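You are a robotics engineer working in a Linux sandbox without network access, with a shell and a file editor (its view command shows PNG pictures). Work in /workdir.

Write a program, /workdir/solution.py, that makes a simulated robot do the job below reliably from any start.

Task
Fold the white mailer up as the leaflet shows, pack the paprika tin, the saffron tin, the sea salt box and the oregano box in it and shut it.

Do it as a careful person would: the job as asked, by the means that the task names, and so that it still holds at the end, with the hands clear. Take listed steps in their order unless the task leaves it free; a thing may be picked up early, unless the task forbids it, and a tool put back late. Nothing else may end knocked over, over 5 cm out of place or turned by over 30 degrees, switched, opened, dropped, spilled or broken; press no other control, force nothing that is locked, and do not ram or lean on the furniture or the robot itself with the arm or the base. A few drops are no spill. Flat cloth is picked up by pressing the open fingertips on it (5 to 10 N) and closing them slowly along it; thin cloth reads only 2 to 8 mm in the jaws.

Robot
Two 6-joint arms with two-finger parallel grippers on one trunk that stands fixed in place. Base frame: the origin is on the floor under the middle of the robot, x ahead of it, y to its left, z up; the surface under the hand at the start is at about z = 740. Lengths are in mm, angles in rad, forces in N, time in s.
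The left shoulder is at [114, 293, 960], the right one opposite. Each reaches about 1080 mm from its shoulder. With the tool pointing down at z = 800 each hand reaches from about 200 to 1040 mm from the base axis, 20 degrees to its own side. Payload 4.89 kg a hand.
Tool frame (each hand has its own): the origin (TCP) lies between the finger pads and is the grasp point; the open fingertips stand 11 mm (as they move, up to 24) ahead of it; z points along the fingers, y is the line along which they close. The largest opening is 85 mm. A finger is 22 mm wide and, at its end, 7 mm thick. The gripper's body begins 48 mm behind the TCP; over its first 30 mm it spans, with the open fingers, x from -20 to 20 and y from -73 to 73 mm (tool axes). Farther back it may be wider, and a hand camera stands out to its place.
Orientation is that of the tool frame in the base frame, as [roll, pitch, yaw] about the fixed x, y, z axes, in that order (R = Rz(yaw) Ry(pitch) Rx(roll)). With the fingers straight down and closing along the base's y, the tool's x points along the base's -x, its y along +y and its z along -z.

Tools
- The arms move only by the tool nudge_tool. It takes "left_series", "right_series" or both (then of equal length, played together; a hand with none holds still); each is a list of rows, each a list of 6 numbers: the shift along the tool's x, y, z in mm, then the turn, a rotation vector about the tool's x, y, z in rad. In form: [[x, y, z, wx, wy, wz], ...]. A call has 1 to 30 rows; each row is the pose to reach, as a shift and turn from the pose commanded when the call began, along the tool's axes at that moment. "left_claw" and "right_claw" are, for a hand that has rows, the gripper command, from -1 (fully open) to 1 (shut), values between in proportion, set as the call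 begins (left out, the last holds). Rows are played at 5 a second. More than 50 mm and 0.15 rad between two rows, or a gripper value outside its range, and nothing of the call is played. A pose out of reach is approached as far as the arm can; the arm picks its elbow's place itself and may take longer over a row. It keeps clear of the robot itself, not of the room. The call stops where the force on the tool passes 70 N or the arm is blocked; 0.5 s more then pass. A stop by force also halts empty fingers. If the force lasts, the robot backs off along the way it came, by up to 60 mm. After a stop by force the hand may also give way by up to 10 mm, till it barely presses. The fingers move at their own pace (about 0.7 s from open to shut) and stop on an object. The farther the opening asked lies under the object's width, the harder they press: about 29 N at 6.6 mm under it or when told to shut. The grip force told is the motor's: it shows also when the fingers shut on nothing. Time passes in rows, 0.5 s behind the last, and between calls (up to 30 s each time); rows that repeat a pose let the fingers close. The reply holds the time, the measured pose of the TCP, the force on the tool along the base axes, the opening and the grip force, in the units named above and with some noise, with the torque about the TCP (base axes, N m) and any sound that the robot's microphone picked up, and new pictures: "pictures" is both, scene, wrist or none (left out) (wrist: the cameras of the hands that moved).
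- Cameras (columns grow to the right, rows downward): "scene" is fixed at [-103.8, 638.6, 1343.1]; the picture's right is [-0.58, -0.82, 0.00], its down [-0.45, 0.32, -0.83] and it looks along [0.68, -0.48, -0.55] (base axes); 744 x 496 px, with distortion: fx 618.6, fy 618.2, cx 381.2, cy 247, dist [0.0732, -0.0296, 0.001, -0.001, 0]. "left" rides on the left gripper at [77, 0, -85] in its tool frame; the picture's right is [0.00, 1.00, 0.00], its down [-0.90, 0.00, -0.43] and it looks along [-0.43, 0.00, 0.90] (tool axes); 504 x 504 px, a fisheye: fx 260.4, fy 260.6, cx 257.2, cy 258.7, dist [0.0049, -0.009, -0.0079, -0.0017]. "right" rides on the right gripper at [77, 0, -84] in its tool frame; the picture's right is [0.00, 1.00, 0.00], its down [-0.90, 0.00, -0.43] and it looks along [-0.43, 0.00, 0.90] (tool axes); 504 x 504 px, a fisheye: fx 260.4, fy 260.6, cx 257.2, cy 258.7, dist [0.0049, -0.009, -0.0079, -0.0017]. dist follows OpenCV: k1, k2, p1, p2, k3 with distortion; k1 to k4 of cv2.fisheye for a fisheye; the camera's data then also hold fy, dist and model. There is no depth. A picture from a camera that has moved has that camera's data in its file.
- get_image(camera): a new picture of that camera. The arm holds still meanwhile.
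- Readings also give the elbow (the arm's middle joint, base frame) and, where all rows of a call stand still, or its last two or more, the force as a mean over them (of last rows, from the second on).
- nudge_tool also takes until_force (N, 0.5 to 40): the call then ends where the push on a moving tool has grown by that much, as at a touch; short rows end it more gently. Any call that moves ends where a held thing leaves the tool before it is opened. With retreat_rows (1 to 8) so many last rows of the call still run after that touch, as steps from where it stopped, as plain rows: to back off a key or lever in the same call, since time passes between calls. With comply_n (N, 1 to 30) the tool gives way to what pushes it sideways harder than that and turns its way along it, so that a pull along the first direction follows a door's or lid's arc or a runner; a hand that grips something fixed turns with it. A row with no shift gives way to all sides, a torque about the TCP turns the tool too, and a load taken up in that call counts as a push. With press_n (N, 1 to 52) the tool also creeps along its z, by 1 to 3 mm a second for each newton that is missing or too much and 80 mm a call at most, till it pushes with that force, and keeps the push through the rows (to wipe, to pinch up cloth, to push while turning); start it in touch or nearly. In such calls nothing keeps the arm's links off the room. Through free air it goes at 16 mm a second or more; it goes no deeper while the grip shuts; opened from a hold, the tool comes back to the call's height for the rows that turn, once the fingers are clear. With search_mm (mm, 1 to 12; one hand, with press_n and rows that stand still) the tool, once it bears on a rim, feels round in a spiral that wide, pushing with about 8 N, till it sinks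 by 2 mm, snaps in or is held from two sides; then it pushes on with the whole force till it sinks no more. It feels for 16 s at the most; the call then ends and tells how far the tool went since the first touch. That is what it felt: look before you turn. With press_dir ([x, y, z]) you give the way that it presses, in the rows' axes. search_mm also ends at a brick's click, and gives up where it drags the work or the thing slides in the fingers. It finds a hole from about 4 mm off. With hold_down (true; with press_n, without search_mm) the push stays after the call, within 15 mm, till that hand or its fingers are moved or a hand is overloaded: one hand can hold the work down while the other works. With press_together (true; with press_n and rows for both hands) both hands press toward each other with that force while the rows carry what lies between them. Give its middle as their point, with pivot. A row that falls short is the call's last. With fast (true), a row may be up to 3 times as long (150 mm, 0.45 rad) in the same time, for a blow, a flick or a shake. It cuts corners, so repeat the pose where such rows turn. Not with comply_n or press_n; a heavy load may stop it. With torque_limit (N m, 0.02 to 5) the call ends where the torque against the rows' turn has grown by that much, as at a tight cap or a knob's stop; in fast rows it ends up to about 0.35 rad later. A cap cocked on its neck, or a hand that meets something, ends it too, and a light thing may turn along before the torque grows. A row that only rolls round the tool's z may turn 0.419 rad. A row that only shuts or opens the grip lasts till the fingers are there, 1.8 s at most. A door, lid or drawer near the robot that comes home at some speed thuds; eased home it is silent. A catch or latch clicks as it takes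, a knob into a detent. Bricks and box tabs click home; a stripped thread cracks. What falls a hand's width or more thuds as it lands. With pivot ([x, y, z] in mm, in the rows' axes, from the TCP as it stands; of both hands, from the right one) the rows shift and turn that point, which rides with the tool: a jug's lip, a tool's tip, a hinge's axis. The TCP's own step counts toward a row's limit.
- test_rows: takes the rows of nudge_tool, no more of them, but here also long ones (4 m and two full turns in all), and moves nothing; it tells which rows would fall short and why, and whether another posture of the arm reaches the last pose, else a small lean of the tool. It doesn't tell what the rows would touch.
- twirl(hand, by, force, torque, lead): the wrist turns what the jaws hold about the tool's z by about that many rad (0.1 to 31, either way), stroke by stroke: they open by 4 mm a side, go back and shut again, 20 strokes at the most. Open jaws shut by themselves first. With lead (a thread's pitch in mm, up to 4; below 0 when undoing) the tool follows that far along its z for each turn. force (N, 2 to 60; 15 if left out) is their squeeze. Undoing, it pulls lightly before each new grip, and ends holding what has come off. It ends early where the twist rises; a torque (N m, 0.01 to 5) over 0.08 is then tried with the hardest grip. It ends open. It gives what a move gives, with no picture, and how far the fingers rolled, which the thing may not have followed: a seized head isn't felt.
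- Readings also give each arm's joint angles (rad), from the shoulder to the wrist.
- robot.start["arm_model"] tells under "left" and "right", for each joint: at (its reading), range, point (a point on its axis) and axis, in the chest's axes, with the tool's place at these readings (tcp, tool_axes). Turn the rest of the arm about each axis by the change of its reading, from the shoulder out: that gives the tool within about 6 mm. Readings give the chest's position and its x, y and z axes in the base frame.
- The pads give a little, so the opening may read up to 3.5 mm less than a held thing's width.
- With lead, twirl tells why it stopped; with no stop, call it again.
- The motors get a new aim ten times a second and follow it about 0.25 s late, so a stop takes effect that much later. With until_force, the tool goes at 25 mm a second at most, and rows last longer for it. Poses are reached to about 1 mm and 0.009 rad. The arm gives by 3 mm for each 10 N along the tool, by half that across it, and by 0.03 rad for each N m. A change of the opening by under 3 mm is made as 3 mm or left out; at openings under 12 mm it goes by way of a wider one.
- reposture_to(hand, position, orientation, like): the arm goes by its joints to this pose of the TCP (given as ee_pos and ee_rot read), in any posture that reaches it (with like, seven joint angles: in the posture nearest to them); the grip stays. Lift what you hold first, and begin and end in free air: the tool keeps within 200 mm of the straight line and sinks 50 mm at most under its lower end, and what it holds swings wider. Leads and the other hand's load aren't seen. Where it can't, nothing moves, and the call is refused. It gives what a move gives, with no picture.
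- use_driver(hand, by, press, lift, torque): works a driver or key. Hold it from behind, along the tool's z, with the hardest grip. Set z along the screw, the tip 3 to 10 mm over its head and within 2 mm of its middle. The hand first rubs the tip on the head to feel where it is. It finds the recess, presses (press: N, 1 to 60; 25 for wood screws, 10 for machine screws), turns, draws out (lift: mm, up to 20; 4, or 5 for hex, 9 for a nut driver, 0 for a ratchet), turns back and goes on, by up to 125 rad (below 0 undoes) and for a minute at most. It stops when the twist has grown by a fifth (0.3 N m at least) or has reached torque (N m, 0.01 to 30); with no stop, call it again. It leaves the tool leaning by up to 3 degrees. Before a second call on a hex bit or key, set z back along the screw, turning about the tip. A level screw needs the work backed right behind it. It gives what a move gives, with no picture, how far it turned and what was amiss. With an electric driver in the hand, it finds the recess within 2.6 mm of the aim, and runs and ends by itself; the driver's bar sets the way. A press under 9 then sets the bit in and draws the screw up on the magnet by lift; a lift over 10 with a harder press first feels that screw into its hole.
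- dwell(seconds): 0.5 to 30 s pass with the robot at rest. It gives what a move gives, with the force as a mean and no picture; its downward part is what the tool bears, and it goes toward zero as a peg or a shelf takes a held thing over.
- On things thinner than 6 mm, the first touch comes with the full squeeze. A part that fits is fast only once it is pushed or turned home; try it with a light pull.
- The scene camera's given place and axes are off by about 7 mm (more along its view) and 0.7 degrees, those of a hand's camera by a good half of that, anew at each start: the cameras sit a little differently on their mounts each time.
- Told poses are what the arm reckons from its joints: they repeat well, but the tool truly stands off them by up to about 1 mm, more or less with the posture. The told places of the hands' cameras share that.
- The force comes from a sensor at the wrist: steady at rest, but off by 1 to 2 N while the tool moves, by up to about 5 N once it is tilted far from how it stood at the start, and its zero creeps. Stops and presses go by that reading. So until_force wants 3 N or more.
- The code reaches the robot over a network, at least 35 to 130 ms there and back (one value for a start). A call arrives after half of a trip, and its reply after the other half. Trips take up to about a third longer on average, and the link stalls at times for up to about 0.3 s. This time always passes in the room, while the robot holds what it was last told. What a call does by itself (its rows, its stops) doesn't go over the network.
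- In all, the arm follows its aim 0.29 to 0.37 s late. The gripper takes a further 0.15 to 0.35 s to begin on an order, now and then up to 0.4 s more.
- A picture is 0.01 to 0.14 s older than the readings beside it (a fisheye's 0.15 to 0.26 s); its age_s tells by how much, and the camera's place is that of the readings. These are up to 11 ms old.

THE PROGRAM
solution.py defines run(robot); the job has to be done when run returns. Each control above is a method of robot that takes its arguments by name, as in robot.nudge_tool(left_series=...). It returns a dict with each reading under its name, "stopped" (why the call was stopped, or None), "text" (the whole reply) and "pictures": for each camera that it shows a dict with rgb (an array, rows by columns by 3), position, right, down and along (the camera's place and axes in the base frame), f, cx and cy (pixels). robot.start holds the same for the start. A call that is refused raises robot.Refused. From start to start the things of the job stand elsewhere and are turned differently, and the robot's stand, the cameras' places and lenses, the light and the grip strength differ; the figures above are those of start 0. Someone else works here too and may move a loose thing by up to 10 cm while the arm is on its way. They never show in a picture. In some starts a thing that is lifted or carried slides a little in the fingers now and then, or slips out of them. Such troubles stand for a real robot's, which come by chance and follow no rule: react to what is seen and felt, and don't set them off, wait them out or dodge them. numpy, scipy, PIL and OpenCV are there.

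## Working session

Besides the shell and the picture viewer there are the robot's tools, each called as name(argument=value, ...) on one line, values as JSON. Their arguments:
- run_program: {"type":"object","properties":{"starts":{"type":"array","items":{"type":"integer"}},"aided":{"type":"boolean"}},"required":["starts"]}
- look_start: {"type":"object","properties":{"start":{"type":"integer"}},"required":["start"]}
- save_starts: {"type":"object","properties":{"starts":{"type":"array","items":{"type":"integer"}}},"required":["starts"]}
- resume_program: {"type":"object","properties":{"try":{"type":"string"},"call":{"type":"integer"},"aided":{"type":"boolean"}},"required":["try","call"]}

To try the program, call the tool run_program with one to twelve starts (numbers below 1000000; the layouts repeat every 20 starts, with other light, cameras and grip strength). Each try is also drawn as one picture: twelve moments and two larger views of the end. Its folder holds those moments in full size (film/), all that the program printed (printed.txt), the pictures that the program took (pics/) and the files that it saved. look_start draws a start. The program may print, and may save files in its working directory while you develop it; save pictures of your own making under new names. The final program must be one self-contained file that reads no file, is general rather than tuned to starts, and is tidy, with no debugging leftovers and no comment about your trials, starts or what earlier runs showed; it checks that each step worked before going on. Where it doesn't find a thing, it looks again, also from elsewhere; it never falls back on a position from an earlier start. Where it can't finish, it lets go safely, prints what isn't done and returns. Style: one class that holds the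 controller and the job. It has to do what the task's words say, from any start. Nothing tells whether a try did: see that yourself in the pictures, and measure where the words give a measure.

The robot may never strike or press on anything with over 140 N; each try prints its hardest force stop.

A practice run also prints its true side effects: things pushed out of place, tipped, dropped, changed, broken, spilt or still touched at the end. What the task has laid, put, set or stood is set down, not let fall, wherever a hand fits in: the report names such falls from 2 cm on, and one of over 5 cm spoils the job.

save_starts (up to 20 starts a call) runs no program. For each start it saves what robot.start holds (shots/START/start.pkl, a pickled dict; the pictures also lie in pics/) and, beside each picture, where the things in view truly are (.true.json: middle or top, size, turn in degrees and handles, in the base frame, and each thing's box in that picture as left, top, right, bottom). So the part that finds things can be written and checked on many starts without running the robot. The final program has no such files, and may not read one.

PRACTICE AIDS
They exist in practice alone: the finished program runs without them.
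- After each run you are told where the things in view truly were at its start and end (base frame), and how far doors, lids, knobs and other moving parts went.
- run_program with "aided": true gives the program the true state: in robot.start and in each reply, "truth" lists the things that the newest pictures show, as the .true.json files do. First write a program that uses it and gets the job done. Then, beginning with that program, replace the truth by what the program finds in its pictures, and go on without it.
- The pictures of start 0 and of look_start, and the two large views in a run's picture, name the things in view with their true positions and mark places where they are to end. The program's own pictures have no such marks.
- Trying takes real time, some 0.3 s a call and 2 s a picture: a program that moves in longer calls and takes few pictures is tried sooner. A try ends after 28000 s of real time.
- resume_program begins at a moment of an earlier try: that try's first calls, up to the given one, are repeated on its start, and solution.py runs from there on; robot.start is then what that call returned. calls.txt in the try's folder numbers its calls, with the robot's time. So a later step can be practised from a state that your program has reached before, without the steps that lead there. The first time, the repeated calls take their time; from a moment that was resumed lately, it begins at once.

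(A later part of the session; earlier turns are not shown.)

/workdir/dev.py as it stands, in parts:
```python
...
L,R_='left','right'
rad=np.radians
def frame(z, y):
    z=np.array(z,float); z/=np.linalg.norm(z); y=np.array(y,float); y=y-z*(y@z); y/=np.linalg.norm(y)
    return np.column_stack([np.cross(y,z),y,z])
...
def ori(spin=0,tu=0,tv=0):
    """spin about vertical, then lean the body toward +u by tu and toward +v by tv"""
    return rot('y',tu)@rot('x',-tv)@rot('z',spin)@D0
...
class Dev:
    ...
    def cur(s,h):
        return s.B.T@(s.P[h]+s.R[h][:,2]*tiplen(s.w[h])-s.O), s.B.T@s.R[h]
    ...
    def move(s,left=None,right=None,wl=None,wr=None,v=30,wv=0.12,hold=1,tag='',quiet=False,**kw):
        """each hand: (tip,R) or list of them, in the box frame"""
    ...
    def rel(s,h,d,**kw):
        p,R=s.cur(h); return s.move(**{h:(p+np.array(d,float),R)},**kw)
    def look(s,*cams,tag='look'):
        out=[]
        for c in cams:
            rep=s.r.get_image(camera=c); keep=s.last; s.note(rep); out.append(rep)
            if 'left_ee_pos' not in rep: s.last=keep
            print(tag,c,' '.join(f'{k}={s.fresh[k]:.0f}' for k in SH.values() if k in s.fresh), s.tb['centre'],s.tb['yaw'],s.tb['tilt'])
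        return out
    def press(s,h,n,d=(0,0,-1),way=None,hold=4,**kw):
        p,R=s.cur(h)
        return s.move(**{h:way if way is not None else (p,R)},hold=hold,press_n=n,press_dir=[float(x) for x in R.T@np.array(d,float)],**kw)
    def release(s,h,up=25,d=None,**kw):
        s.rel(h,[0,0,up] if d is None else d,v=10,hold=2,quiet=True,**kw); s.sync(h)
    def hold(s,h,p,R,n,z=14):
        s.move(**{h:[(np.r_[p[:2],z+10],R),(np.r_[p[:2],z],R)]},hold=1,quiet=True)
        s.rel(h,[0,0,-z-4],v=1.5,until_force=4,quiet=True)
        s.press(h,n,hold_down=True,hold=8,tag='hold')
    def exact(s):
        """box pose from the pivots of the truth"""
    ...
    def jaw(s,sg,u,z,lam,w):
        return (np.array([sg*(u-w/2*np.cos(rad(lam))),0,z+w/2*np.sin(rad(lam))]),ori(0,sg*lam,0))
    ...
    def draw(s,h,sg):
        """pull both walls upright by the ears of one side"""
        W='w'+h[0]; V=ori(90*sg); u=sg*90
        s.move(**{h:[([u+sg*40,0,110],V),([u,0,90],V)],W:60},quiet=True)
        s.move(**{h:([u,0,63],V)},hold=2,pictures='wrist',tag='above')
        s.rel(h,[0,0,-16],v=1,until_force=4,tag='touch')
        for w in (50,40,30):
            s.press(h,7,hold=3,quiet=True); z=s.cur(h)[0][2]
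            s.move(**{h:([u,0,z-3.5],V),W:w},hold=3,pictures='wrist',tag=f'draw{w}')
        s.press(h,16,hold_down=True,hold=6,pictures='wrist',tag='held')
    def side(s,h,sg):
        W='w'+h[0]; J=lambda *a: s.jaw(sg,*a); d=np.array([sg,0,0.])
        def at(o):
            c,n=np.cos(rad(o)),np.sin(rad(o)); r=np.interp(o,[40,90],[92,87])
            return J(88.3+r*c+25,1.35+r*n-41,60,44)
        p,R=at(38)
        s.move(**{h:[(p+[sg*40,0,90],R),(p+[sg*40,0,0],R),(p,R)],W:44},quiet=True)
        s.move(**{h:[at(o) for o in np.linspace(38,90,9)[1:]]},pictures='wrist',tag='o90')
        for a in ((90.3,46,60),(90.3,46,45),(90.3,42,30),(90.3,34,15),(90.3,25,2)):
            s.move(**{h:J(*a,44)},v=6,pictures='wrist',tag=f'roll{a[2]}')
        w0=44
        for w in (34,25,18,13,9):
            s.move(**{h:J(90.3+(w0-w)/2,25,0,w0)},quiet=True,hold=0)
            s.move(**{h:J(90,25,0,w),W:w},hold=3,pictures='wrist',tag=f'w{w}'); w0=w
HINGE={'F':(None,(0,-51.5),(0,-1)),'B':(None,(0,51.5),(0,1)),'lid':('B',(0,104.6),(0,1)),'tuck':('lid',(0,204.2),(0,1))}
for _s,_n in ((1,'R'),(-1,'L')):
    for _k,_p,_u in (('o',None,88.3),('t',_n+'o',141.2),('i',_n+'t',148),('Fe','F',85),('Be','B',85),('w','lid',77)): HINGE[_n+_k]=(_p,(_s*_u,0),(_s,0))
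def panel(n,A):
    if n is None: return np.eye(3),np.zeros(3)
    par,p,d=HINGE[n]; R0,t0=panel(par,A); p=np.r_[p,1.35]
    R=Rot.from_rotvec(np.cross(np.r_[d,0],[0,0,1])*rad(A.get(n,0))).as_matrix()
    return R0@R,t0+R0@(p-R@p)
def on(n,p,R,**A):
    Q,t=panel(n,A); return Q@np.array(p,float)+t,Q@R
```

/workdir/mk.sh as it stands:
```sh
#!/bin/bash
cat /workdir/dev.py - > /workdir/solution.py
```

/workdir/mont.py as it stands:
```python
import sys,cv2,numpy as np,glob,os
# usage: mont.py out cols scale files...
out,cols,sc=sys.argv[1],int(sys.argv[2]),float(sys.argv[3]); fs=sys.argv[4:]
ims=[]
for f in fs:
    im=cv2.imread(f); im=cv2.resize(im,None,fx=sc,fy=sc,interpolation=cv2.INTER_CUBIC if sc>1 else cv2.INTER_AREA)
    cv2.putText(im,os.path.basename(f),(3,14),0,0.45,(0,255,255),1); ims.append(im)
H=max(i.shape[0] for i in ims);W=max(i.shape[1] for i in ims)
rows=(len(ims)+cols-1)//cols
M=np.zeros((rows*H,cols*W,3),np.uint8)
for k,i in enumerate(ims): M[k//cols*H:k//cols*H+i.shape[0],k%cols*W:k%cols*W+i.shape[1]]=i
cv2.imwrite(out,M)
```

resume_program(try="027_start13", call=106, aided=true)

```text
start 13: the program ran to its end; ended at 319 s after 20 calls; force stops 0; side effects: kit box left front ear is still touched; kit box left back ear is still touched; kit box right inner is still touched; picture: runs/032_start13/film.png
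truly, at the start (base frame, mm): white mailer middle [554.0, 11.0, 741.0], turned -80.0 degrees; paprika tin middle [562.0, 277.0, 749.0], turned 56.0 degrees; white mailer inside top [558.0, 12.0, 743.0], turned -80.0 degrees; saffron tin middle [785.0, -158.0, 748.0], turned -69.0 degrees; sea salt box middle [536.0, -345.0, 749.0], turned -167.0 degrees; oregano box middle [537.0, 426.0, 749.0], turned -129.0 degrees; white mailer left inner wall middle [524.0, 183.0, 741.0], turned to -0.0 degrees (shut 90.0, open 0.0); white mailer left wall top middle [529.0, 154.0, 741.0], turned to -0.0 degrees (shut 90.0, open 0.0); white mailer right inner wall middle [585.0, -160.0, 741.0], turned to -0.0 degrees (shut 90.0, open 0.0); white mailer right wall top middle [580.0, -131.0, 741.0], turned to -0.0 degrees (shut 90.0, open 0.0); white mailer left outer wall middle [534.0, 125.0, 741.0], turned to -0.0 degrees (shut 90.0, open 0.0); white mailer left back ear middle [611.0, 130.0, 741.0], turned to 0.0 degrees (shut 90.0, open 0.0); white mailer right back ear middle [648.0, -81.0, 741.0], turned to 0.0 degrees (shut 90.0, open 0.0); white mailer right outer wall middle [574.0, -102.0, 741.0], turned to -0.0 degrees (shut 90.0, open 0.0); white mailer right lid wing middle [724.0, -56.0, 741.0], turned to 0.0 degrees (shut 90.0, open 0.0); white mailer left front ear middle [460.0, 104.0, 741.0], turned to -0.0 degrees (shut 90.0, open 0.0)
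truly, at the end (base frame, mm): white mailer middle [559.0, 4.0, 742.0], turned -80.0 degrees; paprika tin middle [563.0, 277.0, 749.0], turned 56.0 degrees; white mailer inside top [563.0, 5.0, 743.0], turned -80.0 degrees; saffron tin middle [785.0, -158.0, 748.0], turned -69.0 degrees; sea salt box middle [536.0, -345.0, 749.0], turned -167.0 degrees; oregano box middle [537.0, 426.0, 749.0], turned -129.0 degrees; white mailer right wall top middle [573.0, -81.0, 795.0], turned to 90.2 degrees (shut 90.0, open 0.0); white mailer right inner wall middle [571.0, -67.0, 772.0], turned to 67.7 degrees (shut 90.0, open 0.0); white mailer right outer wall middle [574.0, -84.0, 769.0], turned to 88.5 degrees (shut 90.0, open 0.0); white mailer right back ear middle [603.0, -75.0, 768.0], turned to 89.3 degrees (shut 90.0, open 0.0); white mailer right front ear middle [544.0, -85.0, 768.0], turned to 89.3 degrees (shut 90.0, open 0.0); white mailer left front ear middle [515.0, 86.0, 767.0], turned to 81.3 degrees (shut 90.0, open 0.0); white mailer left back ear middle [573.0, 97.0, 767.0], turned to 80.0 degrees (shut 90.0, open 0.0); white mailer left outer wall middle [540.0, 115.0, 753.0], turned to 26.8 degrees (shut 90.0, open 0.0); white mailer left wall top middle [535.0, 141.0, 767.0], turned to 3.4 degrees (shut 90.0, open 0.0); white mailer left inner wall middle [531.0, 164.0, 784.0], turned to 7.2 degrees (shut 90.0, open 0.0)
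truly, parts that move: white mailer left inner wall turns from 90 (shut) to 0 (open) degrees: -0 at the start, -0 to 7.4 on the way, 7.2 at the end; white mailer left wall top turns from 90 (shut) to 0 (open) degrees: -0 at the start, -0 to 3.6 on the way, 3.4 at the end; white mailer right inner wall turns from 90 (shut) to 0 (open) degrees: -0 at the start, -0 to 72.6 on the way, 67.7 at the end; white mailer right wall top turns from 90 (shut) to 0 (open) degrees: -0 at the start, -0 to 99.5 on the way, 90.2 at the end; white mailer left outer wall turns from 90 (shut) to 0 (open) degrees: -0 at the start, -0 to 45.4 on the way, 26.8 at the end; white mailer left back ear turns from 90 (shut) to 0 (open) degrees: 0 at the start, 0 to 82.3 on the way, 80 at the end; white mailer right back ear turns from 90 (shut) to 0 (open) degrees: 0 at the start, 0 to 90.1 on the way, 89.3 at the end; white mailer right outer wall turns from 90 (shut) to 0 (open) degrees: -0 at the start, -0 to 90.5 on the way, 88.5 at the end
   box [558.6   9.3] -80.2 11
now     L -89.5,0.2,41.3 F -0.7,0.2,13.2 w33 | Li=7 Lt=3 Lo=18 Ri=10 F=91 B=90 lid=-28 LFe=82 LBe=80 box=558,9,-80,0
back    L -89.6,-0.4,41.7 F 0.0,0.3,7.2 w40 | Li=7 Lt=3 Lo=28 Ri=10 F=89 B=89 lid=-28 LFe=82 LBe=80 box=558,9,-80,0
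o90     (l 0,1,7) R 102.5,-0.4,66.4 F -1.3,-1.2,0.7 w44 | Li=7 Lt=3 Lo=29 Ri=12 Rt=6 Ro=84 LFe=82 RFe=89 LBe=81 RBe=89 box=558,9,-80,0
roll45  (l -0,0,7) R 75.7,0.5,62.5 F 0.9,-1.2,1.9 w44 | Li=7 Lt=3 Lo=32 Ri=24 Rt=31 Ro=90 LFe=83 RFe=90 LBe=82 RBe=90 box=558,10,-80,1
w36     (l 0,0,6) R 77.5,-0.0,59.9 F -1.0,-0.8,3.4 w37 | Li=7 Lt=3 Lo=32 Ri=24 Rt=33 Ro=90 LFe=83 RFe=90 LBe=82 RBe=90 box=558,10,-80,0
w28     (l 0,0,6) R 80.0,0.4,57.4 F -2.1,-1.2,4.5 w29 | Li=7 Lt=3 Lo=32 Ri=23 Rt=38 Ro=90 LFe=83 RFe=89 LBe=82 RBe=89 box=558,10,-80,0
roll(46, 30) (l 1,1,6) R 78.6,0.3,54.3 F 0.5,-1.6,2.7 w28 | Li=7 Lt=3 Lo=32 Ri=23 Rt=55 Ro=90 LFe=83 RFe=90 LBe=82 RBe=90 box=558,10,-80,0
roll(44, 15) (l 1,0,6) R 77.2,0.7,48.9 F 0.4,-1.4,3.1 w28 | Li=7 Lt=3 Lo=32 Ri=22 Rt=80 Ro=90 LFe=83 RFe=90 LBe=82 RBe=90 box=558,10,-80,0
roll(40, 5) (l 0,0,6) R 76.3,-0.0,42.2 F 0.1,1.2,2.9 w28 | Li=7 Lt=3 Lo=32 Ri=21 Rt=99 Ro=90 LFe=83 RFe=90 LBe=82 RBe=90 box=558,10,-80,0
roll(33, 0) (l 0,0,6) R 76.3,-0.0,34.6 F -0.5,-0.4,4.3 w29 | Li=7 Lt=3 Lo=32 Ri=37 Rt=100 Ro=90 LFe=83 RFe=90 LBe=82 RBe=90 box=558,10,-80,0
roll(25, 0) (l 0,1,6) R 75.9,0.2,25.4 F -1.6,-0.7,2.9 w29 | Li=7 Lt=3 Lo=32 Ri=48 Rt=99 Ro=90 LFe=83 RFe=90 LBe=82 RBe=90 box=558,10,-80,0
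w20     (l 2,0,6) R 79.8,-0.3,24.7 F -2.3,-0.1,-0.2 w20 | Li=7 Lt=3 Lo=32 Ri=61 Rt=98 Ro=89 LFe=83 RFe=89 LBe=82 RBe=89 box=558,9,-80,1
w13     (l 2,-0,5) R 83.2,-0.3,25.4 F -3.6,-0.2,0.8 w20 | Li=7 Lt=3 Lo=28 Ri=69 Rt=93 Ro=89 LFe=82 RFe=89 LBe=81 RBe=89 box=558,6,-80,1
w7      (l 3,0,5) R 85.6,-0.0,25.5 F -3.6,-0.3,1.5 w19 | Li=7 Lt=3 Lo=27 Ri=73 Rt=90 Ro=89 LFe=81 RFe=89 LBe=80 RBe=89 box=559,4,-80,1
w25     (l 2,0,5) R 86.7,0.3,25.4 F -2.3,-0.0,0.6 w25 | Li=7 Lt=3 Lo=27 Ri=68 Rt=90 Ro=88 LFe=81 RFe=89 LBe=80 RBe=89 box=559,4,-80,0
```

```bash
cd /workdir && ./mk.sh <<'EOF'
def run(robot):
    s=Dev(robot); s.exact(); s.w[L]=37; s.w[R_]=28; h=R_; J=lambda *a: s.jaw(1,*a)
    s.move(right=J(90.3,25,0,34),wr=34,hold=3,pictures='wrist',tag='w34')
    s.move(right=J(90.3,6,0,34),v=4,hold=2,pictures='wrist',tag='low')
    for i in range(8):
        w=s.last['right_width']
        if w<11: break
        s.move(right=J(90,6,0,max(9.5,w-4)),wr=max(0,w-6),hold=3,pictures='wrist',tag=f'sq')
        print(s.last['right_grip_force'])
    s.move(right=J(90,6,0,9.5),wr=0,hold=4,pictures='wrist',tag='shut')
    s.move(wr=13,hold=5,pictures='wrist',tag='w13')
    s.move(wr=25,hold=5,pictures='wrist',tag='w25')
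EOF
```

```text
(no output)
```

resume_program(try="032_start13", call=119, aided=true)

```text
start 13: the program ran to its end; ended at 328 s after 11 calls; force stops 0; side effects: kit box left front ear is still touched; kit box left back ear is still touched; picture: runs/033_start13/film.png
truly, at the start (base frame, mm): white mailer middle [554.0, 11.0, 741.0], turned -80.0 degrees; paprika tin middle [562.0, 277.0, 749.0], turned 56.0 degrees; white mailer inside top [558.0, 12.0, 743.0], turned -80.0 degrees; saffron tin middle [785.0, -158.0, 748.0], turned -69.0 degrees; sea salt box middle [536.0, -345.0, 749.0], turned -167.0 degrees; oregano box middle [537.0, 426.0, 749.0], turned -129.0 degrees; white mailer left inner wall middle [524.0, 183.0, 741.0], turned to -0.0 degrees (shut 90.0, open 0.0); white mailer left wall top middle [529.0, 154.0, 741.0], turned to -0.0 degrees (shut 90.0, open 0.0); white mailer right inner wall middle [585.0, -160.0, 741.0], turned to -0.0 degrees (shut 90.0, open 0.0); white mailer right wall top middle [580.0, -131.0, 741.0], turned to -0.0 degrees (shut 90.0, open 0.0); white mailer left outer wall middle [534.0, 125.0, 741.0], turned to -0.0 degrees (shut 90.0, open 0.0); white mailer left back ear middle [611.0, 130.0, 741.0], turned to 0.0 degrees (shut 90.0, open 0.0); white mailer right back ear middle [648.0, -81.0, 741.0], turned to 0.0 degrees (shut 90.0, open 0.0); white mailer right outer wall middle [574.0, -102.0, 741.0], turned to -0.0 degrees (shut 90.0, open 0.0); white mailer right lid wing middle [724.0, -56.0, 741.0], turned to 0.0 degrees (shut 90.0, open 0.0); white mailer left front ear middle [460.0, 104.0, 741.0], turned to -0.0 degrees (shut 90.0, open 0.0)
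truly, at the end (base frame, mm): white mailer middle [558.0, 10.0, 742.0], turned -80.0 degrees; paprika tin middle [563.0, 277.0, 749.0], turned 56.0 degrees; white mailer inside top [562.0, 10.0, 743.0], turned -80.0 degrees; saffron tin middle [785.0, -158.0, 748.0], turned -69.0 degrees; sea salt box middle [536.0, -345.0, 749.0], turned -167.0 degrees; oregano box middle [537.0, 426.0, 749.0], turned -129.0 degrees; white mailer right outer wall middle [572.0, -78.0, 769.0], turned to 89.6 degrees (shut 90.0, open 0.0); white mailer right inner wall middle [571.0, -71.0, 770.0], turned to 100.5 degrees (shut 90.0, open 0.0); white mailer right wall top middle [572.0, -74.0, 796.0], turned to 78.6 degrees (shut 90.0, open 0.0); white mailer right front ear middle [543.0, -79.0, 767.0], turned to 89.4 degrees (shut 90.0, open 0.0); white mailer right back ear middle [601.0, -69.0, 767.0], turned to 89.4 degrees (shut 90.0, open 0.0); white mailer left front ear middle [514.0, 91.0, 767.0], turned to 83.0 degrees (shut 90.0, open 0.0); white mailer left back ear middle [572.0, 101.0, 767.0], turned to 82.1 degrees (shut 90.0, open 0.0); white mailer left outer wall middle [539.0, 119.0, 756.0], turned to 31.8 degrees (shut 90.0, open 0.0); white mailer left wall top middle [535.0, 144.0, 771.0], turned to 3.4 degrees (shut 90.0, open 0.0); white mailer left inner wall middle [531.0, 166.0, 791.0], turned to 7.2 degrees (shut 90.0, open 0.0)
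truly, parts that move: white mailer left inner wall turns from 90 (shut) to 0 (open) degrees: -0 at the start, -0 to 7.3 on the way, 7.2 at the end; white mailer left wall top turns from 90 (shut) to 0 (open) degrees: -0 at the start, -0 to 3.4 on the way, 3.4 at the end; white mailer right inner wall turns from 90 (shut) to 0 (open) degrees: -0 at the start, -0 to 108.7 on the way, 100.5 at the end; white mailer right wall top turns from 90 (shut) to 0 (open) degrees: -0 at the start, -0 to 99.3 on the way, 78.6 at the end; white mailer left outer wall turns from 90 (shut) to 0 (open) degrees: -0 at the start, -0 to 32.3 on the way, 31.8 at the end; white mailer left back ear turns from 90 (shut) to 0 (open) degrees: 0 at the start, 0 to 82.3 on the way, 82.1 at the end; white mailer right back ear turns from 90 (shut) to 0 (open) degrees: 0 at the start, 0 to 90.1 on the way, 89.4 at the end; white mailer right outer wall turns from 90 (shut) to 0 (open) degrees: -0 at the start, -0 to 90.5 on the way, 89.6 at the end
   box [557.9  10.3] -80.3 7
w34     (l 0,0,6) R 73.8,-0.3,24.8 F 0.4,0.3,1.8 w34 | Li=7 Lt=3 Lo=32 Ri=41 Rt=99 Ro=90 LFe=83 RFe=90 LBe=82 RBe=90 box=558,10,-80,0
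low     (l 0,0,6) R 74.2,-0.3,7.3 F 0.9,0.8,4.4 w34 | Li=7 Lt=3 Lo=32 Ri=55 Rt=99 Ro=90 LFe=83 RFe=90 LBe=82 RBe=90 box=558,10,-80,0
sq      (l 0,0,6) R 75.3,-0.1,5.7 F -0.1,0.1,1.3 w28 | Li=7 Lt=3 Lo=32 Ri=59 Rt=99 Ro=90 LFe=83 RFe=90 LBe=82 RBe=90 box=558,10,-80,0
0.9
sq      (l 1,0,6) R 78.1,-0.1,5.9 F -1.3,-0.4,0.8 w25 | Li=7 Lt=3 Lo=32 Ri=72 Rt=91 Ro=89 LFe=83 RFe=89 LBe=82 RBe=89 box=558,10,-80,0
6.9
sq      (l 1,0,6) R 80.0,-0.4,5.8 F -1.2,0.0,0.4 w21 | Li=7 Lt=3 Lo=32 Ri=86 Rt=82 Ro=89 LFe=83 RFe=89 LBe=82 RBe=89 box=558,10,-80,0
5.2
sq      (l 2,0,6) R 82.0,-0.4,5.9 F -2.2,0.2,0.5 w17 | Li=7 Lt=3 Lo=32 Ri=96 Rt=75 Ro=89 LFe=83 RFe=89 LBe=82 RBe=89 box=558,10,-80,0
5.0
sq      (l 2,-0,6) R 84.4,-0.7,5.7 F -0.9,-0.3,0.3 w12 | Li=7 Lt=3 Lo=32 Ri=106 Rt=71 Ro=90 LFe=83 RFe=90 LBe=82 RBe=90 box=558,9,-80,0
2.8
sq      (l 1,-0,6) R 85.8,-0.5,5.9 F -0.9,-0.5,0.2 w9 | Li=7 Lt=3 Lo=32 Ri=109 Rt=71 Ro=90 LFe=83 RFe=90 LBe=82 RBe=90 box=558,10,-80,0
7.0
shut    (l 1,0,6) R 85.7,-0.5,5.6 F -0.7,-0.2,2.2 w9 | Li=7 Lt=3 Lo=32 Ri=108 Rt=72 Ro=90 LFe=83 RFe=90 LBe=82 RBe=90 box=558,10,-80,0
w13     (l 0,0,6) R 85.5,-0.6,4.8 F -0.2,0.0,0.6 w13 | Li=7 Lt=3 Lo=32 Ri=101 Rt=78 Ro=90 LFe=83 RFe=89 LBe=82 RBe=89 box=558,10,-80,0
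w25     (l 0,0,6) R 85.5,-0.7,5.2 F -0.2,0.0,0.3 w25 | Li=7 Lt=3 Lo=32 Ri=100 Rt=78 Ro=90 LFe=83 RFe=89 LBe=82 RBe=89 box=558,10,-80,0
```

```bash
cd /workdir && python - <<'EOF'
t=open('dev.py').read()
a=t.index("    def side(s,h,sg):"); b=t.index("HINGE={")
t=t[:a]+'''    def side(s,h,sg):
        W='w'+h[0]; J=lambda *a: s.jaw(sg,*a)
        def at(o,w):
            c,n=np.cos(rad(o)),np.sin(rad(o)); r=np.interp(o,[40,90],[92,87])
            return J(88.3+r*c+3+w/2,1.35+r*n-3-w*.866,60,w)
        p,R=at(21,28)
        s.move(**{h:[(p+[sg*40,0,90],R),(p+[sg*40,0,0],R),(p,R)],W:28},quiet=True)
        s.move(**{h:[at(o,28) for o in np.linspace(21,60,7)[1:]]},pictures='wrist',tag='o60')
        s.move(**{h:[at(o,44) for o in np.linspace(66,90,5)],W:44},pictures='wrist',tag='o90')
        s.move(**{h:[J(90.3,46,60,44),J(90.3,46,45,44)]},v=6,pictures='wrist',tag='roll45')
        for w in (36,28): s.move(**{h:J(90.3,46,45,w),W:w},hold=3,pictures='wrist',tag=f'w{w}')
        s.move(**{h:[J(90.3,*a,28) for a in ((46,30),(44,15),(40,5),(33,0))]},v=4,pictures='wrist',tag='roll0')
        s.move(**{h:[J(90.3,25,0,34),J(90.3,6,0,34)],W:34},v=4,hold=2,pictures='wrist',tag='low')
        for i in range(8):
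            w=s.last[h+'_width']
            if w<11: break
            s.move(**{h:J(90,6,0,max(9.5,w-5)),W:max(0,w-7)},hold=3,pictures='wrist',tag=f'sq')
        s.move(**{W:14},hold=5,pictures='wrist',tag='w14')
        s.move(**{W:25},hold=4,pictures='wrist',tag='w25')
        s.move(**{h:([sg*85,0,70],ori())},v=15,pictures='wrist',tag='out')
    def seat(s,h,sg):
        s.move(**{'w'+h[0]:0},hold=3,quiet=True)
        s.move(**{h:([sg*82,0,62],ori())},quiet=True)
        s.rel(h,[0,0,-12],v=1,until_force=4,pictures='wrist',tag='touch')
        for n in (15,30): s.press(h,n,hold=6,pictures='wrist',tag=f'p{n}')
        s.release(h,40); s.look(h)
'''+t[b:]
t=t.replace("""        s.press(h,16,hold_down=True,hold=6,pictures='wrist',tag='held')
""","""        s.press(h,16,hold_down=True,hold=6,pictures='wrist',tag='held')
        p,R=s.cur(h); s.move(**{h:(p+[0,0,4.5],R),W:37},hold=4,pictures='wrist',tag='back')
""")
open('dev.py','w').write(t)
EOF
./mk.sh <<'EOF'
def run(robot):
    s=Dev(robot); s.exact(); s.w[L]=37; s.w[R_]=25
    s.move(right=([85,0,70],ori()),v=15,quiet=True)
    s.seat(R_,1); print(list(s.last))
    s.release(L,60); s.move(left=([-200,0,160],ori(-90)),pictures='wrist',tag='Lup'); s.exact()
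    s.move(right=[([70,-4,130],ori(90,20,0)),([35,-4,90],ori(90,20,0))],quiet=True)
    s.hold(R_,(35,-4),ori(90,20,0),25)
    s.side(L,-1)
    s.release(R_,70); s.move(right=([150,-4,170],ori(90,18,0)),quiet=True)
    s.seat(L,-1)
    s.look('scene')
EOF
```

```text
(no output)
```

resume_program(try="033_start13", call=130, aided=true)

```text
start 13: the program ran to its end; ended at 407 s after 40 calls; force stops 0; side effects: none; picture: runs/034_start13/film.png
truly, at the start (base frame, mm): white mailer middle [554.0, 11.0, 741.0], turned -80.0 degrees; paprika tin middle [562.0, 277.0, 749.0], turned 56.0 degrees; white mailer inside top [558.0, 12.0, 743.0], turned -80.0 degrees; saffron tin middle [785.0, -158.0, 748.0], turned -69.0 degrees; sea salt box middle [536.0, -345.0, 749.0], turned -167.0 degrees; oregano box middle [537.0, 426.0, 749.0], turned -129.0 degrees; white mailer left inner wall middle [524.0, 183.0, 741.0], turned to -0.0 degrees (shut 90.0, open 0.0); white mailer left wall top middle [529.0, 154.0, 741.0], turned to -0.0 degrees (shut 90.0, open 0.0); white mailer right inner wall middle [585.0, -160.0, 741.0], turned to -0.0 degrees (shut 90.0, open 0.0); white mailer right wall top middle [580.0, -131.0, 741.0], turned to -0.0 degrees (shut 90.0, open 0.0); white mailer left outer wall middle [534.0, 125.0, 741.0], turned to -0.0 degrees (shut 90.0, open 0.0); white mailer left back ear middle [611.0, 130.0, 741.0], turned to 0.0 degrees (shut 90.0, open 0.0); white mailer right back ear middle [648.0, -81.0, 741.0], turned to 0.0 degrees (shut 90.0, open 0.0); white mailer right outer wall middle [574.0, -102.0, 741.0], turned to -0.0 degrees (shut 90.0, open 0.0); white mailer right lid wing middle [724.0, -56.0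, 741.0], turned to 0.0 degrees (shut 90.0, open 0.0); white mailer left front ear middle [460.0, 104.0, 741.0], turned to -0.0 degrees (shut 90.0, open 0.0)
truly, at the end (base frame, mm): white mailer middle [559.0, 10.0, 741.0], turned -80.0 degrees; paprika tin middle [563.0, 277.0, 749.0], turned 56.0 degrees; white mailer inside top [563.0, 11.0, 743.0], turned -80.0 degrees; saffron tin middle [785.0, -158.0, 748.0], turned -69.0 degrees; sea salt box middle [536.0, -345.0, 749.0], turned -167.0 degrees; oregano box middle [537.0, 426.0, 749.0], turned -129.0 degrees; white mailer left wall top middle [544.0, 94.0, 794.0], turned to 94.7 degrees (shut 90.0, open 0.0); white mailer left inner wall middle [545.0, 90.0, 768.0], turned to 84.5 degrees (shut 90.0, open 0.0); white mailer left outer wall middle [543.0, 97.0, 768.0], turned to 89.5 degrees (shut 90.0, open 0.0); white mailer left lid wing middle [618.0, 118.0, 839.0], turned to -0.0 degrees (shut 90.0, open 0.0); white mailer lid middle [634.0, 23.0, 838.0], turned to -28.2 degrees (shut 90.0, open 0.0); white mailer back wall middle [610.0, 19.0, 768.0], turned to 89.2 degrees (shut 90.0, open 0.0); white mailer front wall middle [508.0, 1.0, 768.0], turned to 89.5 degrees (shut 90.0, open 0.0); white mailer right lid wing middle [651.0, -71.0, 839.0], turned to 0.0 degrees (shut 90.0, open 0.0); white mailer tuck flap middle [669.0, 29.0, 902.0], turned to -0.0 degrees (shut 90.0, open 0.0); white mailer right wall top middle [573.0, -74.0, 794.0], turned to 94.8 degrees (shut 90.0, open 0.0)
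truly, parts that move: white mailer left inner wall turns from 90 (shut) to 0 (open) degrees: -0 at the start, -0 to 110.1 on the way, 84.5 at the end; white mailer left wall top turns from 90 (shut) to 0 (open) degrees: -0 at the start, -0 to 99.5 on the way, 94.7 at the end; white mailer right inner wall turns from 90 (shut) to 0 (open) degrees: -0 at the start, -0 to 108.7 on the way, 84.4 at the end; white mailer right wall top turns from 90 (shut) to 0 (open) degrees: -0 at the start, -0 to 99.3 on the way, 94.8 at the end; white mailer left outer wall turns from 90 (shut) to 0 (open) degrees: -0 at the start, -0 to 90.5 on the way, 89.5 at the end; white mailer left back ear turns from 90 (shut) to 0 (open) degrees: 0 at the start, 0 to 90.1 on the way, 89.4 at the end; white mailer right back ear turns from 90 (shut) to 0 (open) degrees: 0 at the start, 0 to 89.4 on the way, 89.4 at the end; white mailer right outer wall turns from 90 (shut) to 0 (open) degrees: -0 at the start, -0 to 90.3 on the way, 89.5 at the end
Li=9 Lt=6 Lo=85 Ri=84 Rt=95 Ro=90 F=90 B=89 LFe=89 LBe=89 box=558,10,-80,0
roll45  L -75.4,-0.0,62.3 F 0.7,1.5,1.7 w44 (r 1,-6,25) | Li=19 Lt=35 Lo=90 Ri=84 Rt=95 Ro=90 F=90 B=89 LFe=90 LBe=90 box=558,10,-80,0
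w36     L -76.9,0.2,60.6 F 3.0,1.3,4.3 w37 (r 0,-6,24) | Li=19 Lt=37 Lo=90 Ri=84 Rt=95 Ro=90 F=90 B=89 LFe=90 LBe=90 box=558,10,-80,0
w28     L -80.4,0.3,58.0 F 3.5,1.9,4.7 w29 (r 0,-5,24) | Li=18 Lt=45 Lo=88 Ri=84 Rt=95 Ro=90 F=90 B=89 LFe=89 LBe=89 box=558,10,-80,0
roll0   L -75.9,-0.0,34.6 F 1.0,0.4,3.6 w28 (r 0,-5,24) | Li=34 Lt=100 Lo=90 Ri=84 Rt=95 Ro=90 F=90 LFe=90 RFe=89 LBe=90 box=559,10,-80,0
low     L -72.9,0.2,7.2 F -0.3,-1.1,4.0 w35 (r 0,-5,24) | Li=53 Lt=99 Lo=90 Ri=84 Rt=95 Ro=90 F=90 B=89 LFe=90 LBe=90 box=559,10,-80,0
sq      L -75.5,0.1,5.3 F -0.7,1.0,0.1 w29 (r 0,-5,24) | Li=59 Lt=98 Lo=89 Ri=84 Rt=95 Ro=90 F=90 LFe=89 LBe=89 RBe=89 box=559,10,-80,0
sq      L -77.9,0.3,5.0 F -1.2,-0.2,-0.1 w24 (r 0,-5,24) | Li=76 Lt=88 Lo=89 Ri=84 Rt=95 Ro=90 F=90 LFe=89 LBe=89 RBe=89 box=559,10,-80,0
sq      L -80.7,0.3,5.7 F -0.4,0.9,-0.3 w19 (r 0,-4,24) | Li=93 Lt=77 Lo=89 Ri=84 Rt=95 Ro=90 F=90 LFe=89 LBe=89 RBe=89 box=559,10,-80,0
sq      L -82.8,0.3,5.7 F 0.5,1.3,-0.1 w14 (r 0,-4,24) | Li=104 Lt=71 Lo=90 Ri=84 Rt=95 Ro=90 F=90 LFe=89 LBe=89 RBe=89 box=559,10,-80,0
sq      L -85.3,0.1,5.8 F 0.2,1.5,-0.0 w9 (r 0,-4,24) | Li=110 Lt=70 Lo=90 Ri=84 Rt=95 Ro=90 F=90 LFe=90 LBe=90 RBe=89 box=559,10,-80,0
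w14     L -85.3,-0.2,6.0 F 0.3,0.5,-0.3 w14 (r 0,-4,24) | Li=102 Lt=77 Lo=90 Ri=84 Rt=95 Ro=90 F=90 LFe=89 LBe=89 RBe=89 box=559,10,-80,0
w25     L -85.0,-0.0,6.1 F 0.1,0.1,-0.1 w25 (r 0,-4,24) | Li=101 Lt=78 Lo=90 Ri=84 Rt=95 Ro=90 F=90 LFe=89 LBe=89 RBe=89 box=559,10,-80,0
out     L -84.9,-0.8,70.0 F 0.3,-0.2,-0.4 w25 (r 0,-3,24) | Li=101 Lt=78 Lo=90 Ri=84 Rt=95 Ro=90 F=90 B=89 LFe=89 RFe=89 box=559,10,-80,0
touch   L -81.4,0.3,56.7 F 0.2,-0.1,0.9 w0 STOP:stopped in row 9 (left hand): the force on the tool changed by as much as was asked; the c |heard: click | Li=99 Lt=80 Lo=90 F=90 B=89 lid=-28 LFe=89 LBe=89 box=559,10,-80,0
p15     L -80.9,0.5,54.6 F -0.1,-3.2,12.3 w0 | Li=84 Lt=95 Lo=90 F=90 B=89 lid=-28 LFe=90 LBe=90 box=559,10,-80,0
p30     L -80.4,0.6,54.3 F -0.5,-4.8,28.1 w0 | Li=84 Lt=95 Lo=90 F=90 B=89 lid=-28 LFe=90 LBe=90 box=559,10,-80,0
look left Li=84 Lt=95 Lo=90 F=90 B=89 lid=-28 LFe=89 LBe=89 Lw=-0 Rw=0 [559.0, 10.0, 741.0] -80.0 0
look scene Li=84 Lt=95 Lo=90 F=90 B=89 lid=-28 LFe=89 LBe=89 Lw=-0 Rw=0 [559.0, 10.0, 741.0] -80.0 0
```

```bash
cd /workdir && head -12 runs/034_start13/printed.txt | cut -c1-330; tail -3 runs/034_start13/calls.txt; python mont.py v/a.png 2 1 $(ls runs/034_start13/pics/*_left.png | tail -1) $(ls runs/034_start13/pics/*_scene.png | tail -1)
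```

```text
   box [557.4   9.9] -80.4 7
touch   R 82.3,0.1,56.5 F 0.7,-0.1,0.9 w0 STOP:stopped in row 9 (right hand): the force on the tool changed by as much as was asked; the  |heard: click | Li=7 Lt=3 Lo=32 Ri=99 Rt=80 Ro=90 LFe=83 LBe=82 box=558,10,-80,0
p15     R 81.4,0.3,54.7 F 0.8,-4.8,12.9 w0 | Li=7 Lt=3 Lo=32 Ri=85 Rt=95 Ro=90 LFe=83 LBe=82 box=558,10,-80,0
p30     R 81.2,0.6,54.4 F 1.7,-8.6,28.2 w0 | Li=7 Lt=3 Lo=32 Ri=84 Rt=95 Ro=90 LFe=83 LBe=82 box=558,10,-80,0
look right Li=7 Lt=3 Lo=32 Ri=84 Rt=95 Ro=90 LFe=83 LBe=82 Lw=-0 Rw=0 [558.0, 10.0, 742.0] -80.0 0
['stopped', 'text', 'time_s', 'left_ee_pos', 'left_ee_rot', 'left_force', 'left_mean force', 'left_wrist_torque', 'left_width', 'left_grip_force', 'left_joint angles', 'left_elbow', 'right_ee_pos', 'right_ee_rot', 'right_force', 'right_mean force', 'right_wrist_torque', 'right_width', 'right_grip_force', 'right_joint angles', 'r
Lup     L -200.3,-0.1,159.6 F 0.0,0.0,0.0 w37 | Li=7 Ri=84 Rt=95 Ro=90 F=90 B=89 lid=-28 RFe=89 RBe=89 box=558,10,-80,0
   box [557.9   9.8] -80.2 10
hold    R 34.6,-3.5,5.8 F 0.5,-6.3,22.1 w0 | Ri=84 Rt=95 Ro=90 F=90 B=89 lid=-28 LFe=83 RFe=89 RBe=89 box=558,10,-80,0
o60     L -142.9,-0.4,64.8 F 3.4,1.6,1.2 w28 (r 0,-6,24) | Li=7 Lt=4 Lo=58 Ri=84 Rt=95 Ro=90 F=90 B=89 LFe=87 LBe=86 box=558,10,-80,0
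o90     L -102.3,-0.3,66.8 F 3.1,1.7,1.1 w44 (r 0,-6,25) | Li=9 Lt=6 Lo=85 Ri=84 Rt=95 Ro=90 F=90 B=89 LFe=89 LBe=89 box=558,10,-80,0
roll45  L -75.4,-0.0,62.3 F 0.7,1.5,1.7 w44 (r 1,-6,25) | Li=19 Lt=35 Lo=90 Ri=84 Rt=95 Ro=90 F=90 B=89 LFe=90 LBe=90 box=558,10,-80,0
168 406.8 s nudge_tool
169 406.9 s get_image
170 407.0 s get_image
```

View /workdir/v/a.png

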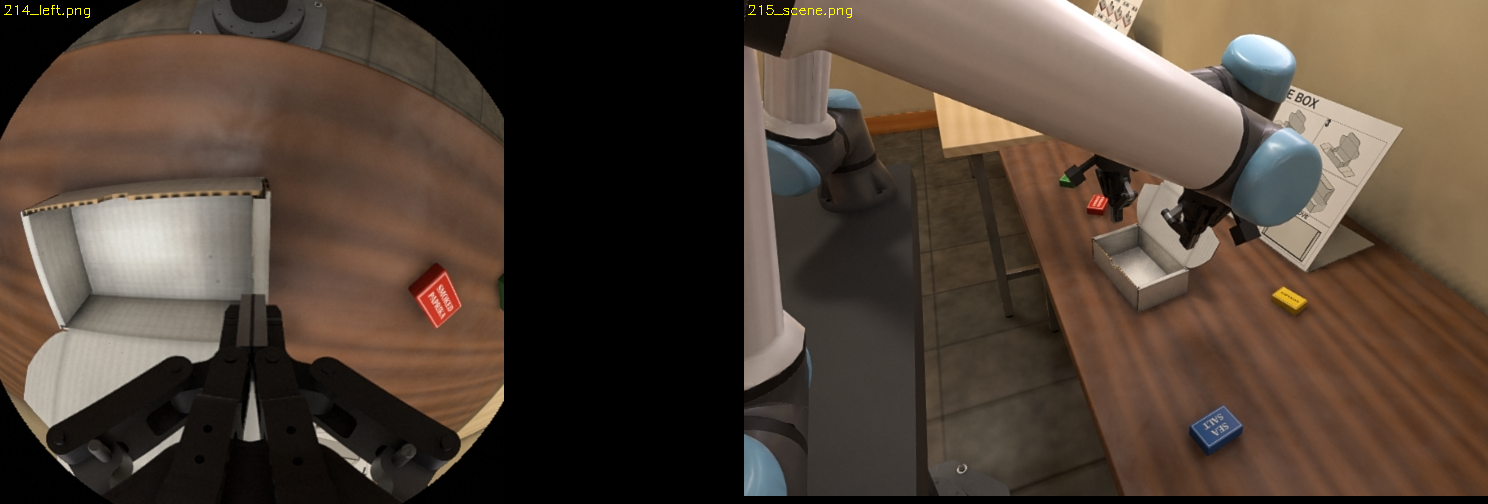

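```bash
cd /workdir && python - <<'EOF'
t=open('dev.py').read()
t=t.replace("HINGE={",'''    def wings(s,top=105,wf=8):
        A=dict(B=s.ang['B'],lid=s.ang['lid'])
        def tool(sg,g): return frame([-sg*np.cos(rad(g)),-np.sin(rad(g)),0],[0,0,sg])
        def pin(sg,W,back=0):
            R=tool(sg,80); n='LR'[sg>0]+'w'
            return on(n,np.array([sg*104,166,1.35])-R[:,2]*back,R,**A,**{n:W})
        def both(f,**kw): return s.move(left=f(-1),right=f(1),**kw)
        both(lambda sg:pin(sg,0,60),wl=24,wr=24,quiet=True)
        both(lambda sg:pin(sg,0),v=12,pictures='wrist',tag='over')
        both(lambda sg:pin(sg,0),wl=0,wr=0,hold=5,pictures='wrist',tag='pinch')
        both(lambda sg:[pin(sg,W) for W in np.linspace(0,top,12)[1:]],hold=6,pictures='both',tag='turn')
        both(lambda sg:[pin(sg,W) for W in np.linspace(top,58,6)[1:]],quiet=True)
        both(lambda sg:pin(sg,58),wl=20,wr=20,hold=4,quiet=True)
        both(lambda sg:pin(sg,58,50),v=12,pictures='both',tag='free')
        def sq(sg,u,n,v=160): return on('lid',[sg*u,v,1.35+n],tool(sg,55),**A)
        both(lambda sg:[sq(sg,135,7,215),sq(sg,125,7)],wl=30,wr=30,pictures='wrist',tag='beside')
        for u in (86,62): both(lambda sg:sq(sg,u,7),v=6,pictures='wrist',tag=f'u{u}')
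        for w,n in ((20,5),(wf,2)): both(lambda sg:sq(sg,60,n),wl=w,wr=w,hold=8,pictures='wrist',tag=f'w{w}')
        both(lambda sg:sq(sg,60,7),wl=34,wr=34,hold=4,pictures='wrist',tag='open')
        both(lambda sg:sq(sg,125,7),v=8,pictures='both',tag='free')
HINGE={''')
open('dev.py','w').write(t)
EOF
./mk.sh <<'EOF'
def run(robot):
    s=Dev(robot); s.exact()
    s.move(left=[([-85,0,200],ori()),([-130,60,230],ori(-90))],right=[([150,-4,230],ori(90)),([130,60,230],ori(90))],quiet=True)
    s.wings()
EOF
```

```text
(no output)
```

resume_program(try="034_start13", call=170, aided=true)

```text
start 13: the program ran to its end; ended at 447 s after 15 calls; force stops 0; side effects: none; picture: runs/035_start13/film.png
truly, at the start (base frame, mm): white mailer middle [554.0, 11.0, 741.0], turned -80.0 degrees; paprika tin middle [562.0, 277.0, 749.0], turned 56.0 degrees; white mailer inside top [558.0, 12.0, 743.0], turned -80.0 degrees; saffron tin middle [785.0, -158.0, 748.0], turned -69.0 degrees; sea salt box middle [536.0, -345.0, 749.0], turned -167.0 degrees; oregano box middle [537.0, 426.0, 749.0], turned -129.0 degrees; white mailer left inner wall middle [524.0, 183.0, 741.0], turned to -0.0 degrees (shut 90.0, open 0.0); white mailer left wall top middle [529.0, 154.0, 741.0], turned to -0.0 degrees (shut 90.0, open 0.0); white mailer right inner wall middle [585.0, -160.0, 741.0], turned to -0.0 degrees (shut 90.0, open 0.0); white mailer right wall top middle [580.0, -131.0, 741.0], turned to -0.0 degrees (shut 90.0, open 0.0); white mailer left outer wall middle [534.0, 125.0, 741.0], turned to -0.0 degrees (shut 90.0, open 0.0); white mailer left back ear middle [611.0, 130.0, 741.0], turned to 0.0 degrees (shut 90.0, open 0.0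); white mailer right back ear middle [648.0, -81.0, 741.0], turned to 0.0 degrees (shut 90.0, open 0.0); white mailer right outer wall middle [574.0, -102.0, 741.0], turned to -0.0 degrees (shut 90.0, open 0.0); white mailer right lid wing middle [724.0, -56.0, 741.0], turned to 0.0 degrees (shut 90.0, open 0.0); white mailer left front ear middle [460.0, 104.0, 741.0], turned to -0.0 degrees (shut 90.0, open 0.0)
truly, at the end (base frame, mm): white mailer middle [567.0, 18.0, 741.0], turned -80.0 degrees; paprika tin middle [563.0, 277.0, 749.0], turned 56.0 degrees; white mailer inside top [570.0, 18.0, 743.0], turned -80.0 degrees; saffron tin middle [785.0, -158.0, 748.0], turned -69.0 degrees; sea salt box middle [536.0, -345.0, 749.0], turned -167.0 degrees; oregano box middle [537.0, 426.0, 749.0], turned -129.0 degrees; white mailer left lid wing middle [612.0, 103.0, 848.0], turned to 92.2 degrees (shut 90.0, open 0.0); white mailer right lid wing middle [637.0, -49.0, 848.0], turned to 90.1 degrees (shut 90.0, open 0.0); white mailer left wall top middle [552.0, 102.0, 794.0], turned to 94.7 degrees (shut 90.0, open 0.0); white mailer right wall top middle [581.0, -66.0, 794.0], turned to 94.7 degrees (shut 90.0, open 0.0); white mailer left outer wall middle [552.0, 105.0, 768.0], turned to 89.5 degrees (shut 90.0, open 0.0); white mailer left inner wall middle [553.0, 98.0, 768.0], turned to 84.5 degrees (shut 90.0, open 0.0); white mailer right outer wall middle [581.0, -70.0, 768.0], turned to 89.5 degrees (shut 90.0, open 0.0); white mailer lid middle [641.0, 30.0, 839.0], turned to -27.1 degrees (shut 90.0, open 0.0); white mailer right inner wall middle [580.0, -63.0, 768.0], turned to 84.5 degrees (shut 90.0, open 0.0); white mailer tuck flap middle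 [674.0, 36.0, 903.0], turned to -0.0 degrees (shut 90.0, open 0.0)
truly, parts that move: white mailer left inner wall turns from 90 (shut) to 0 (open) degrees: -0 at the start, -0 to 110.1 on the way, 84.5 at the end; white mailer left wall top turns from 90 (shut) to 0 (open) degrees: -0 at the start, -0 to 99.5 on the way, 94.7 at the end; white mailer right inner wall turns from 90 (shut) to 0 (open) degrees: -0 at the start, -0 to 100.5 on the way, 84.5 at the end; white mailer right wall top turns from 90 (shut) to 0 (open) degrees: -0 at the start, -0 to 94.9 on the way, 94.7 at the end; white mailer left outer wall turns from 90 (shut) to 0 (open) degrees: -0 at the start, -0 to 90.5 on the way, 89.5 at the end; white mailer left back ear turns from 90 (shut) to 0 (open) degrees: 0 at the start, 0 to 90.1 on the way, 89.4 at the end; white mailer right back ear turns from 90 (shut) to 0 (open) degrees: 0 at the start, 0 to 89.4 on the way, 89.4 at the end; white mailer right outer wall turns from 90 (shut) to 0 (open) degrees: -0 at the start, -0 to 90.1 on the way, 89.5 at the end
   box [558.6  10.1] -80.0 11
over    L -104.1,82.0,108.0 F -0.3,1.1,0.2 w24 R 103.8,81.4,108.3 F -0.5,-1.7,-0.1 w24 | Li=84 Lt=95 Lo=90 Ri=84 Rt=95 Ro=90 lid=-28 box=559,10,-80,0
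pinch   L -104.0,82.0,107.9 F -0.3,0.8,0.4 w3 R 103.9,81.4,108.1 F -0.5,-1.3,-0.1 w3 | Li=84 Lt=95 Lo=90 Ri=84 Rt=95 Ro=90 lid=-28 box=558,10,-80,0
turn    L -70.1,59.5,120.6 F -1.0,-0.1,0.3 w3 R 69.9,58.8,120.9 F -0.2,-0.3,0.4 w3 | Li=84 Lt=95 Ri=84 Rt=95 lid=-28 LBe=89 RBe=89 Lw=105 Rw=105 box=558,10,-80,0
free    L -96.0,79.8,166.0 F -0.6,0.5,-0.5 w20 R 95.8,79.8,165.9 F -0.7,-2.0,-0.2 w20 | Lt=95 Lo=90 Rt=95 Ro=90 lid=-28 LBe=89 RBe=89 Lw=55 Rw=55 box=559,11,-80,0
beside  L -125.2,72.8,106.0 F 1.8,1.7,0.3 w30 R 125.0,72.2,106.2 F -1.4,-1.9,0.2 w30 | Li=84 Lt=95 Lo=90 Ri=84 Rt=95 Ro=90 lid=-28 Lw=55 Rw=55 box=559,11,-80,0
u86     L -86.4,72.8,106.5 F 0.3,1.3,0.7 w30 R 86.5,72.7,106.5 F -0.7,-2.2,0.5 w30 | Li=84 Lt=95 Lo=90 Ri=84 Rt=95 Ro=90 lid=-28 Lw=92 Rw=91 box=559,11,-80,1
u62     L -62.3,72.7,106.4 F 0.1,1.9,0.2 w30 R 61.9,72.2,106.0 F 0.3,-2.4,0.6 w30 | Li=84 Lt=95 Lo=90 Ri=84 Rt=95 Ro=90 lid=-28 Lw=134 Rw=129 box=561,14,-81,2
w20     L -60.4,75.0,105.0 F -0.7,1.4,0.2 w20 R 60.0,74.6,104.9 F 0.9,-1.6,0.1 w21 | Li=84 Lt=95 Lo=90 Ri=84 Rt=95 B=89 lid=-27 Lw=147 Rw=142 box=561,14,-80,1
w8      L -59.8,77.4,103.8 F 1.4,1.2,0.1 w8 R 60.0,76.5,103.7 F -1.4,-1.7,0.1 w8 | Li=84 Lt=95 Ri=84 Rt=95 Ro=90 B=89 lid=-27 Lw=169 Rw=166 box=559,14,-80,1
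open    L -59.9,73.3,105.7 F 1.0,1.5,0.3 w34 R 59.8,72.8,106.1 F -0.5,-1.6,0.2 w34 | Li=84 Lt=95 Lo=90 Ri=84 Rt=95 B=89 lid=-27 Lw=137 Rw=130 box=561,16,-81,1
free    L -124.7,73.6,106.0 F 2.1,1.5,0.5 w34 R 124.9,71.9,106.5 F -1.8,-2.1,0.4 w34 | Li=84 Lt=95 Lo=90 Ri=84 Rt=95 Ro=90 lid=-27 Lw=92 Rw=90 box=567,18,-80,0
```

```bash
cd /workdir && python - <<'EOF'
t=open('dev.py').read()
t=t.replace("HINGE={",'''    def flap(s,top=108):
        l0=s.ang['lid']; R=frame([0,-1,0],[0,0,-1])
        def pin(T,back=0): return on('tuck',[-15,204.2+20+back,1.35],R,B=89.3,lid=np.interp(T,[0,top],[l0,l0-8]),tuck=T)
        s.move(left=pin(0,70),wl=24,quiet=True)
        s.move(left=pin(0),v=12,quiet=True)
        s.move(left=pin(0),wl=0,hold=5,pictures='wrist',tag='pinch')
        s.move(left=[pin(T) for T in np.linspace(0,top,12)[1:]],hold=4,pictures='both',tag='turn')
        s.move(left=[pin(T) for T in np.linspace(top,58,6)[1:]],quiet=True)
        s.move(left=pin(58),wl=22,hold=4,quiet=True)
        s.move(left=pin(58,55),v=12,pictures='both',tag='free')
    def tuckat(s,l,gap=0,T0=57):
        T=np.interp(l,[-27,0,20,40,52,58,66,76],[T0,T0+3,T0+10,80,100,114,114,110]); R=ori(0,0,np.interp(l,[-27,20,58],[10,-5,-50]))
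        P,Q=on('tuck',[0,204.2+30,0],np.eye(3),B=89.3,lid=l,tuck=T); m=-Q[:,2]
        return (P+m*(gap+11*abs(m@R[:,0])-np.interp(l,[40,58],[0,3.5])),R)
HINGE={''')
open('dev.py','w').write(t)
EOF
./mk.sh <<'EOF'
def run(robot):
    s=Dev(robot); s.exact()
    s.move(left=[([-150,70,220],ori(-90,-20,20))],right=[([160,0,150],ori(90,30,0))],wl=0,wr=0,quiet=True)
    s.hold(R_,(76,-22),ori(90,30,0),30,z=68)
    s.flap()
    A=s.tuckat; l0=s.ang['lid']; T0=s.ang['tuck']
    p,R=A(l0,12,T0)
    s.move(left=[(p+[0,-20,70],R),(p+[0,10,50],R),(p,R)],wl=0,quiet=True)
    def go(a,b,**kw): s.move(left=[A(l,0,T0) for l in np.linspace(a,b,int(abs(a-b)/4)+2)],v=6,pictures='both',tag=f'l{b}',**kw)
    go(l0,0); go(0,18)
    s.release(R_,d=[25,0,35]); s.look(L)
    go(18,40)
    V=ori(90,0,25)
    s.move(right=[([170,60,130],ori(90,20,0)),([90,90,90],V),([0,80,45],V),([0,60,45],V)],pictures='both',tag='stop')
    go(40,52); go(52,58); go(58,64); go(64,73)
    s.rel(L,[0,-25,10],v=5,pictures='both',tag='off')
EOF
```

```text
(no output)
```

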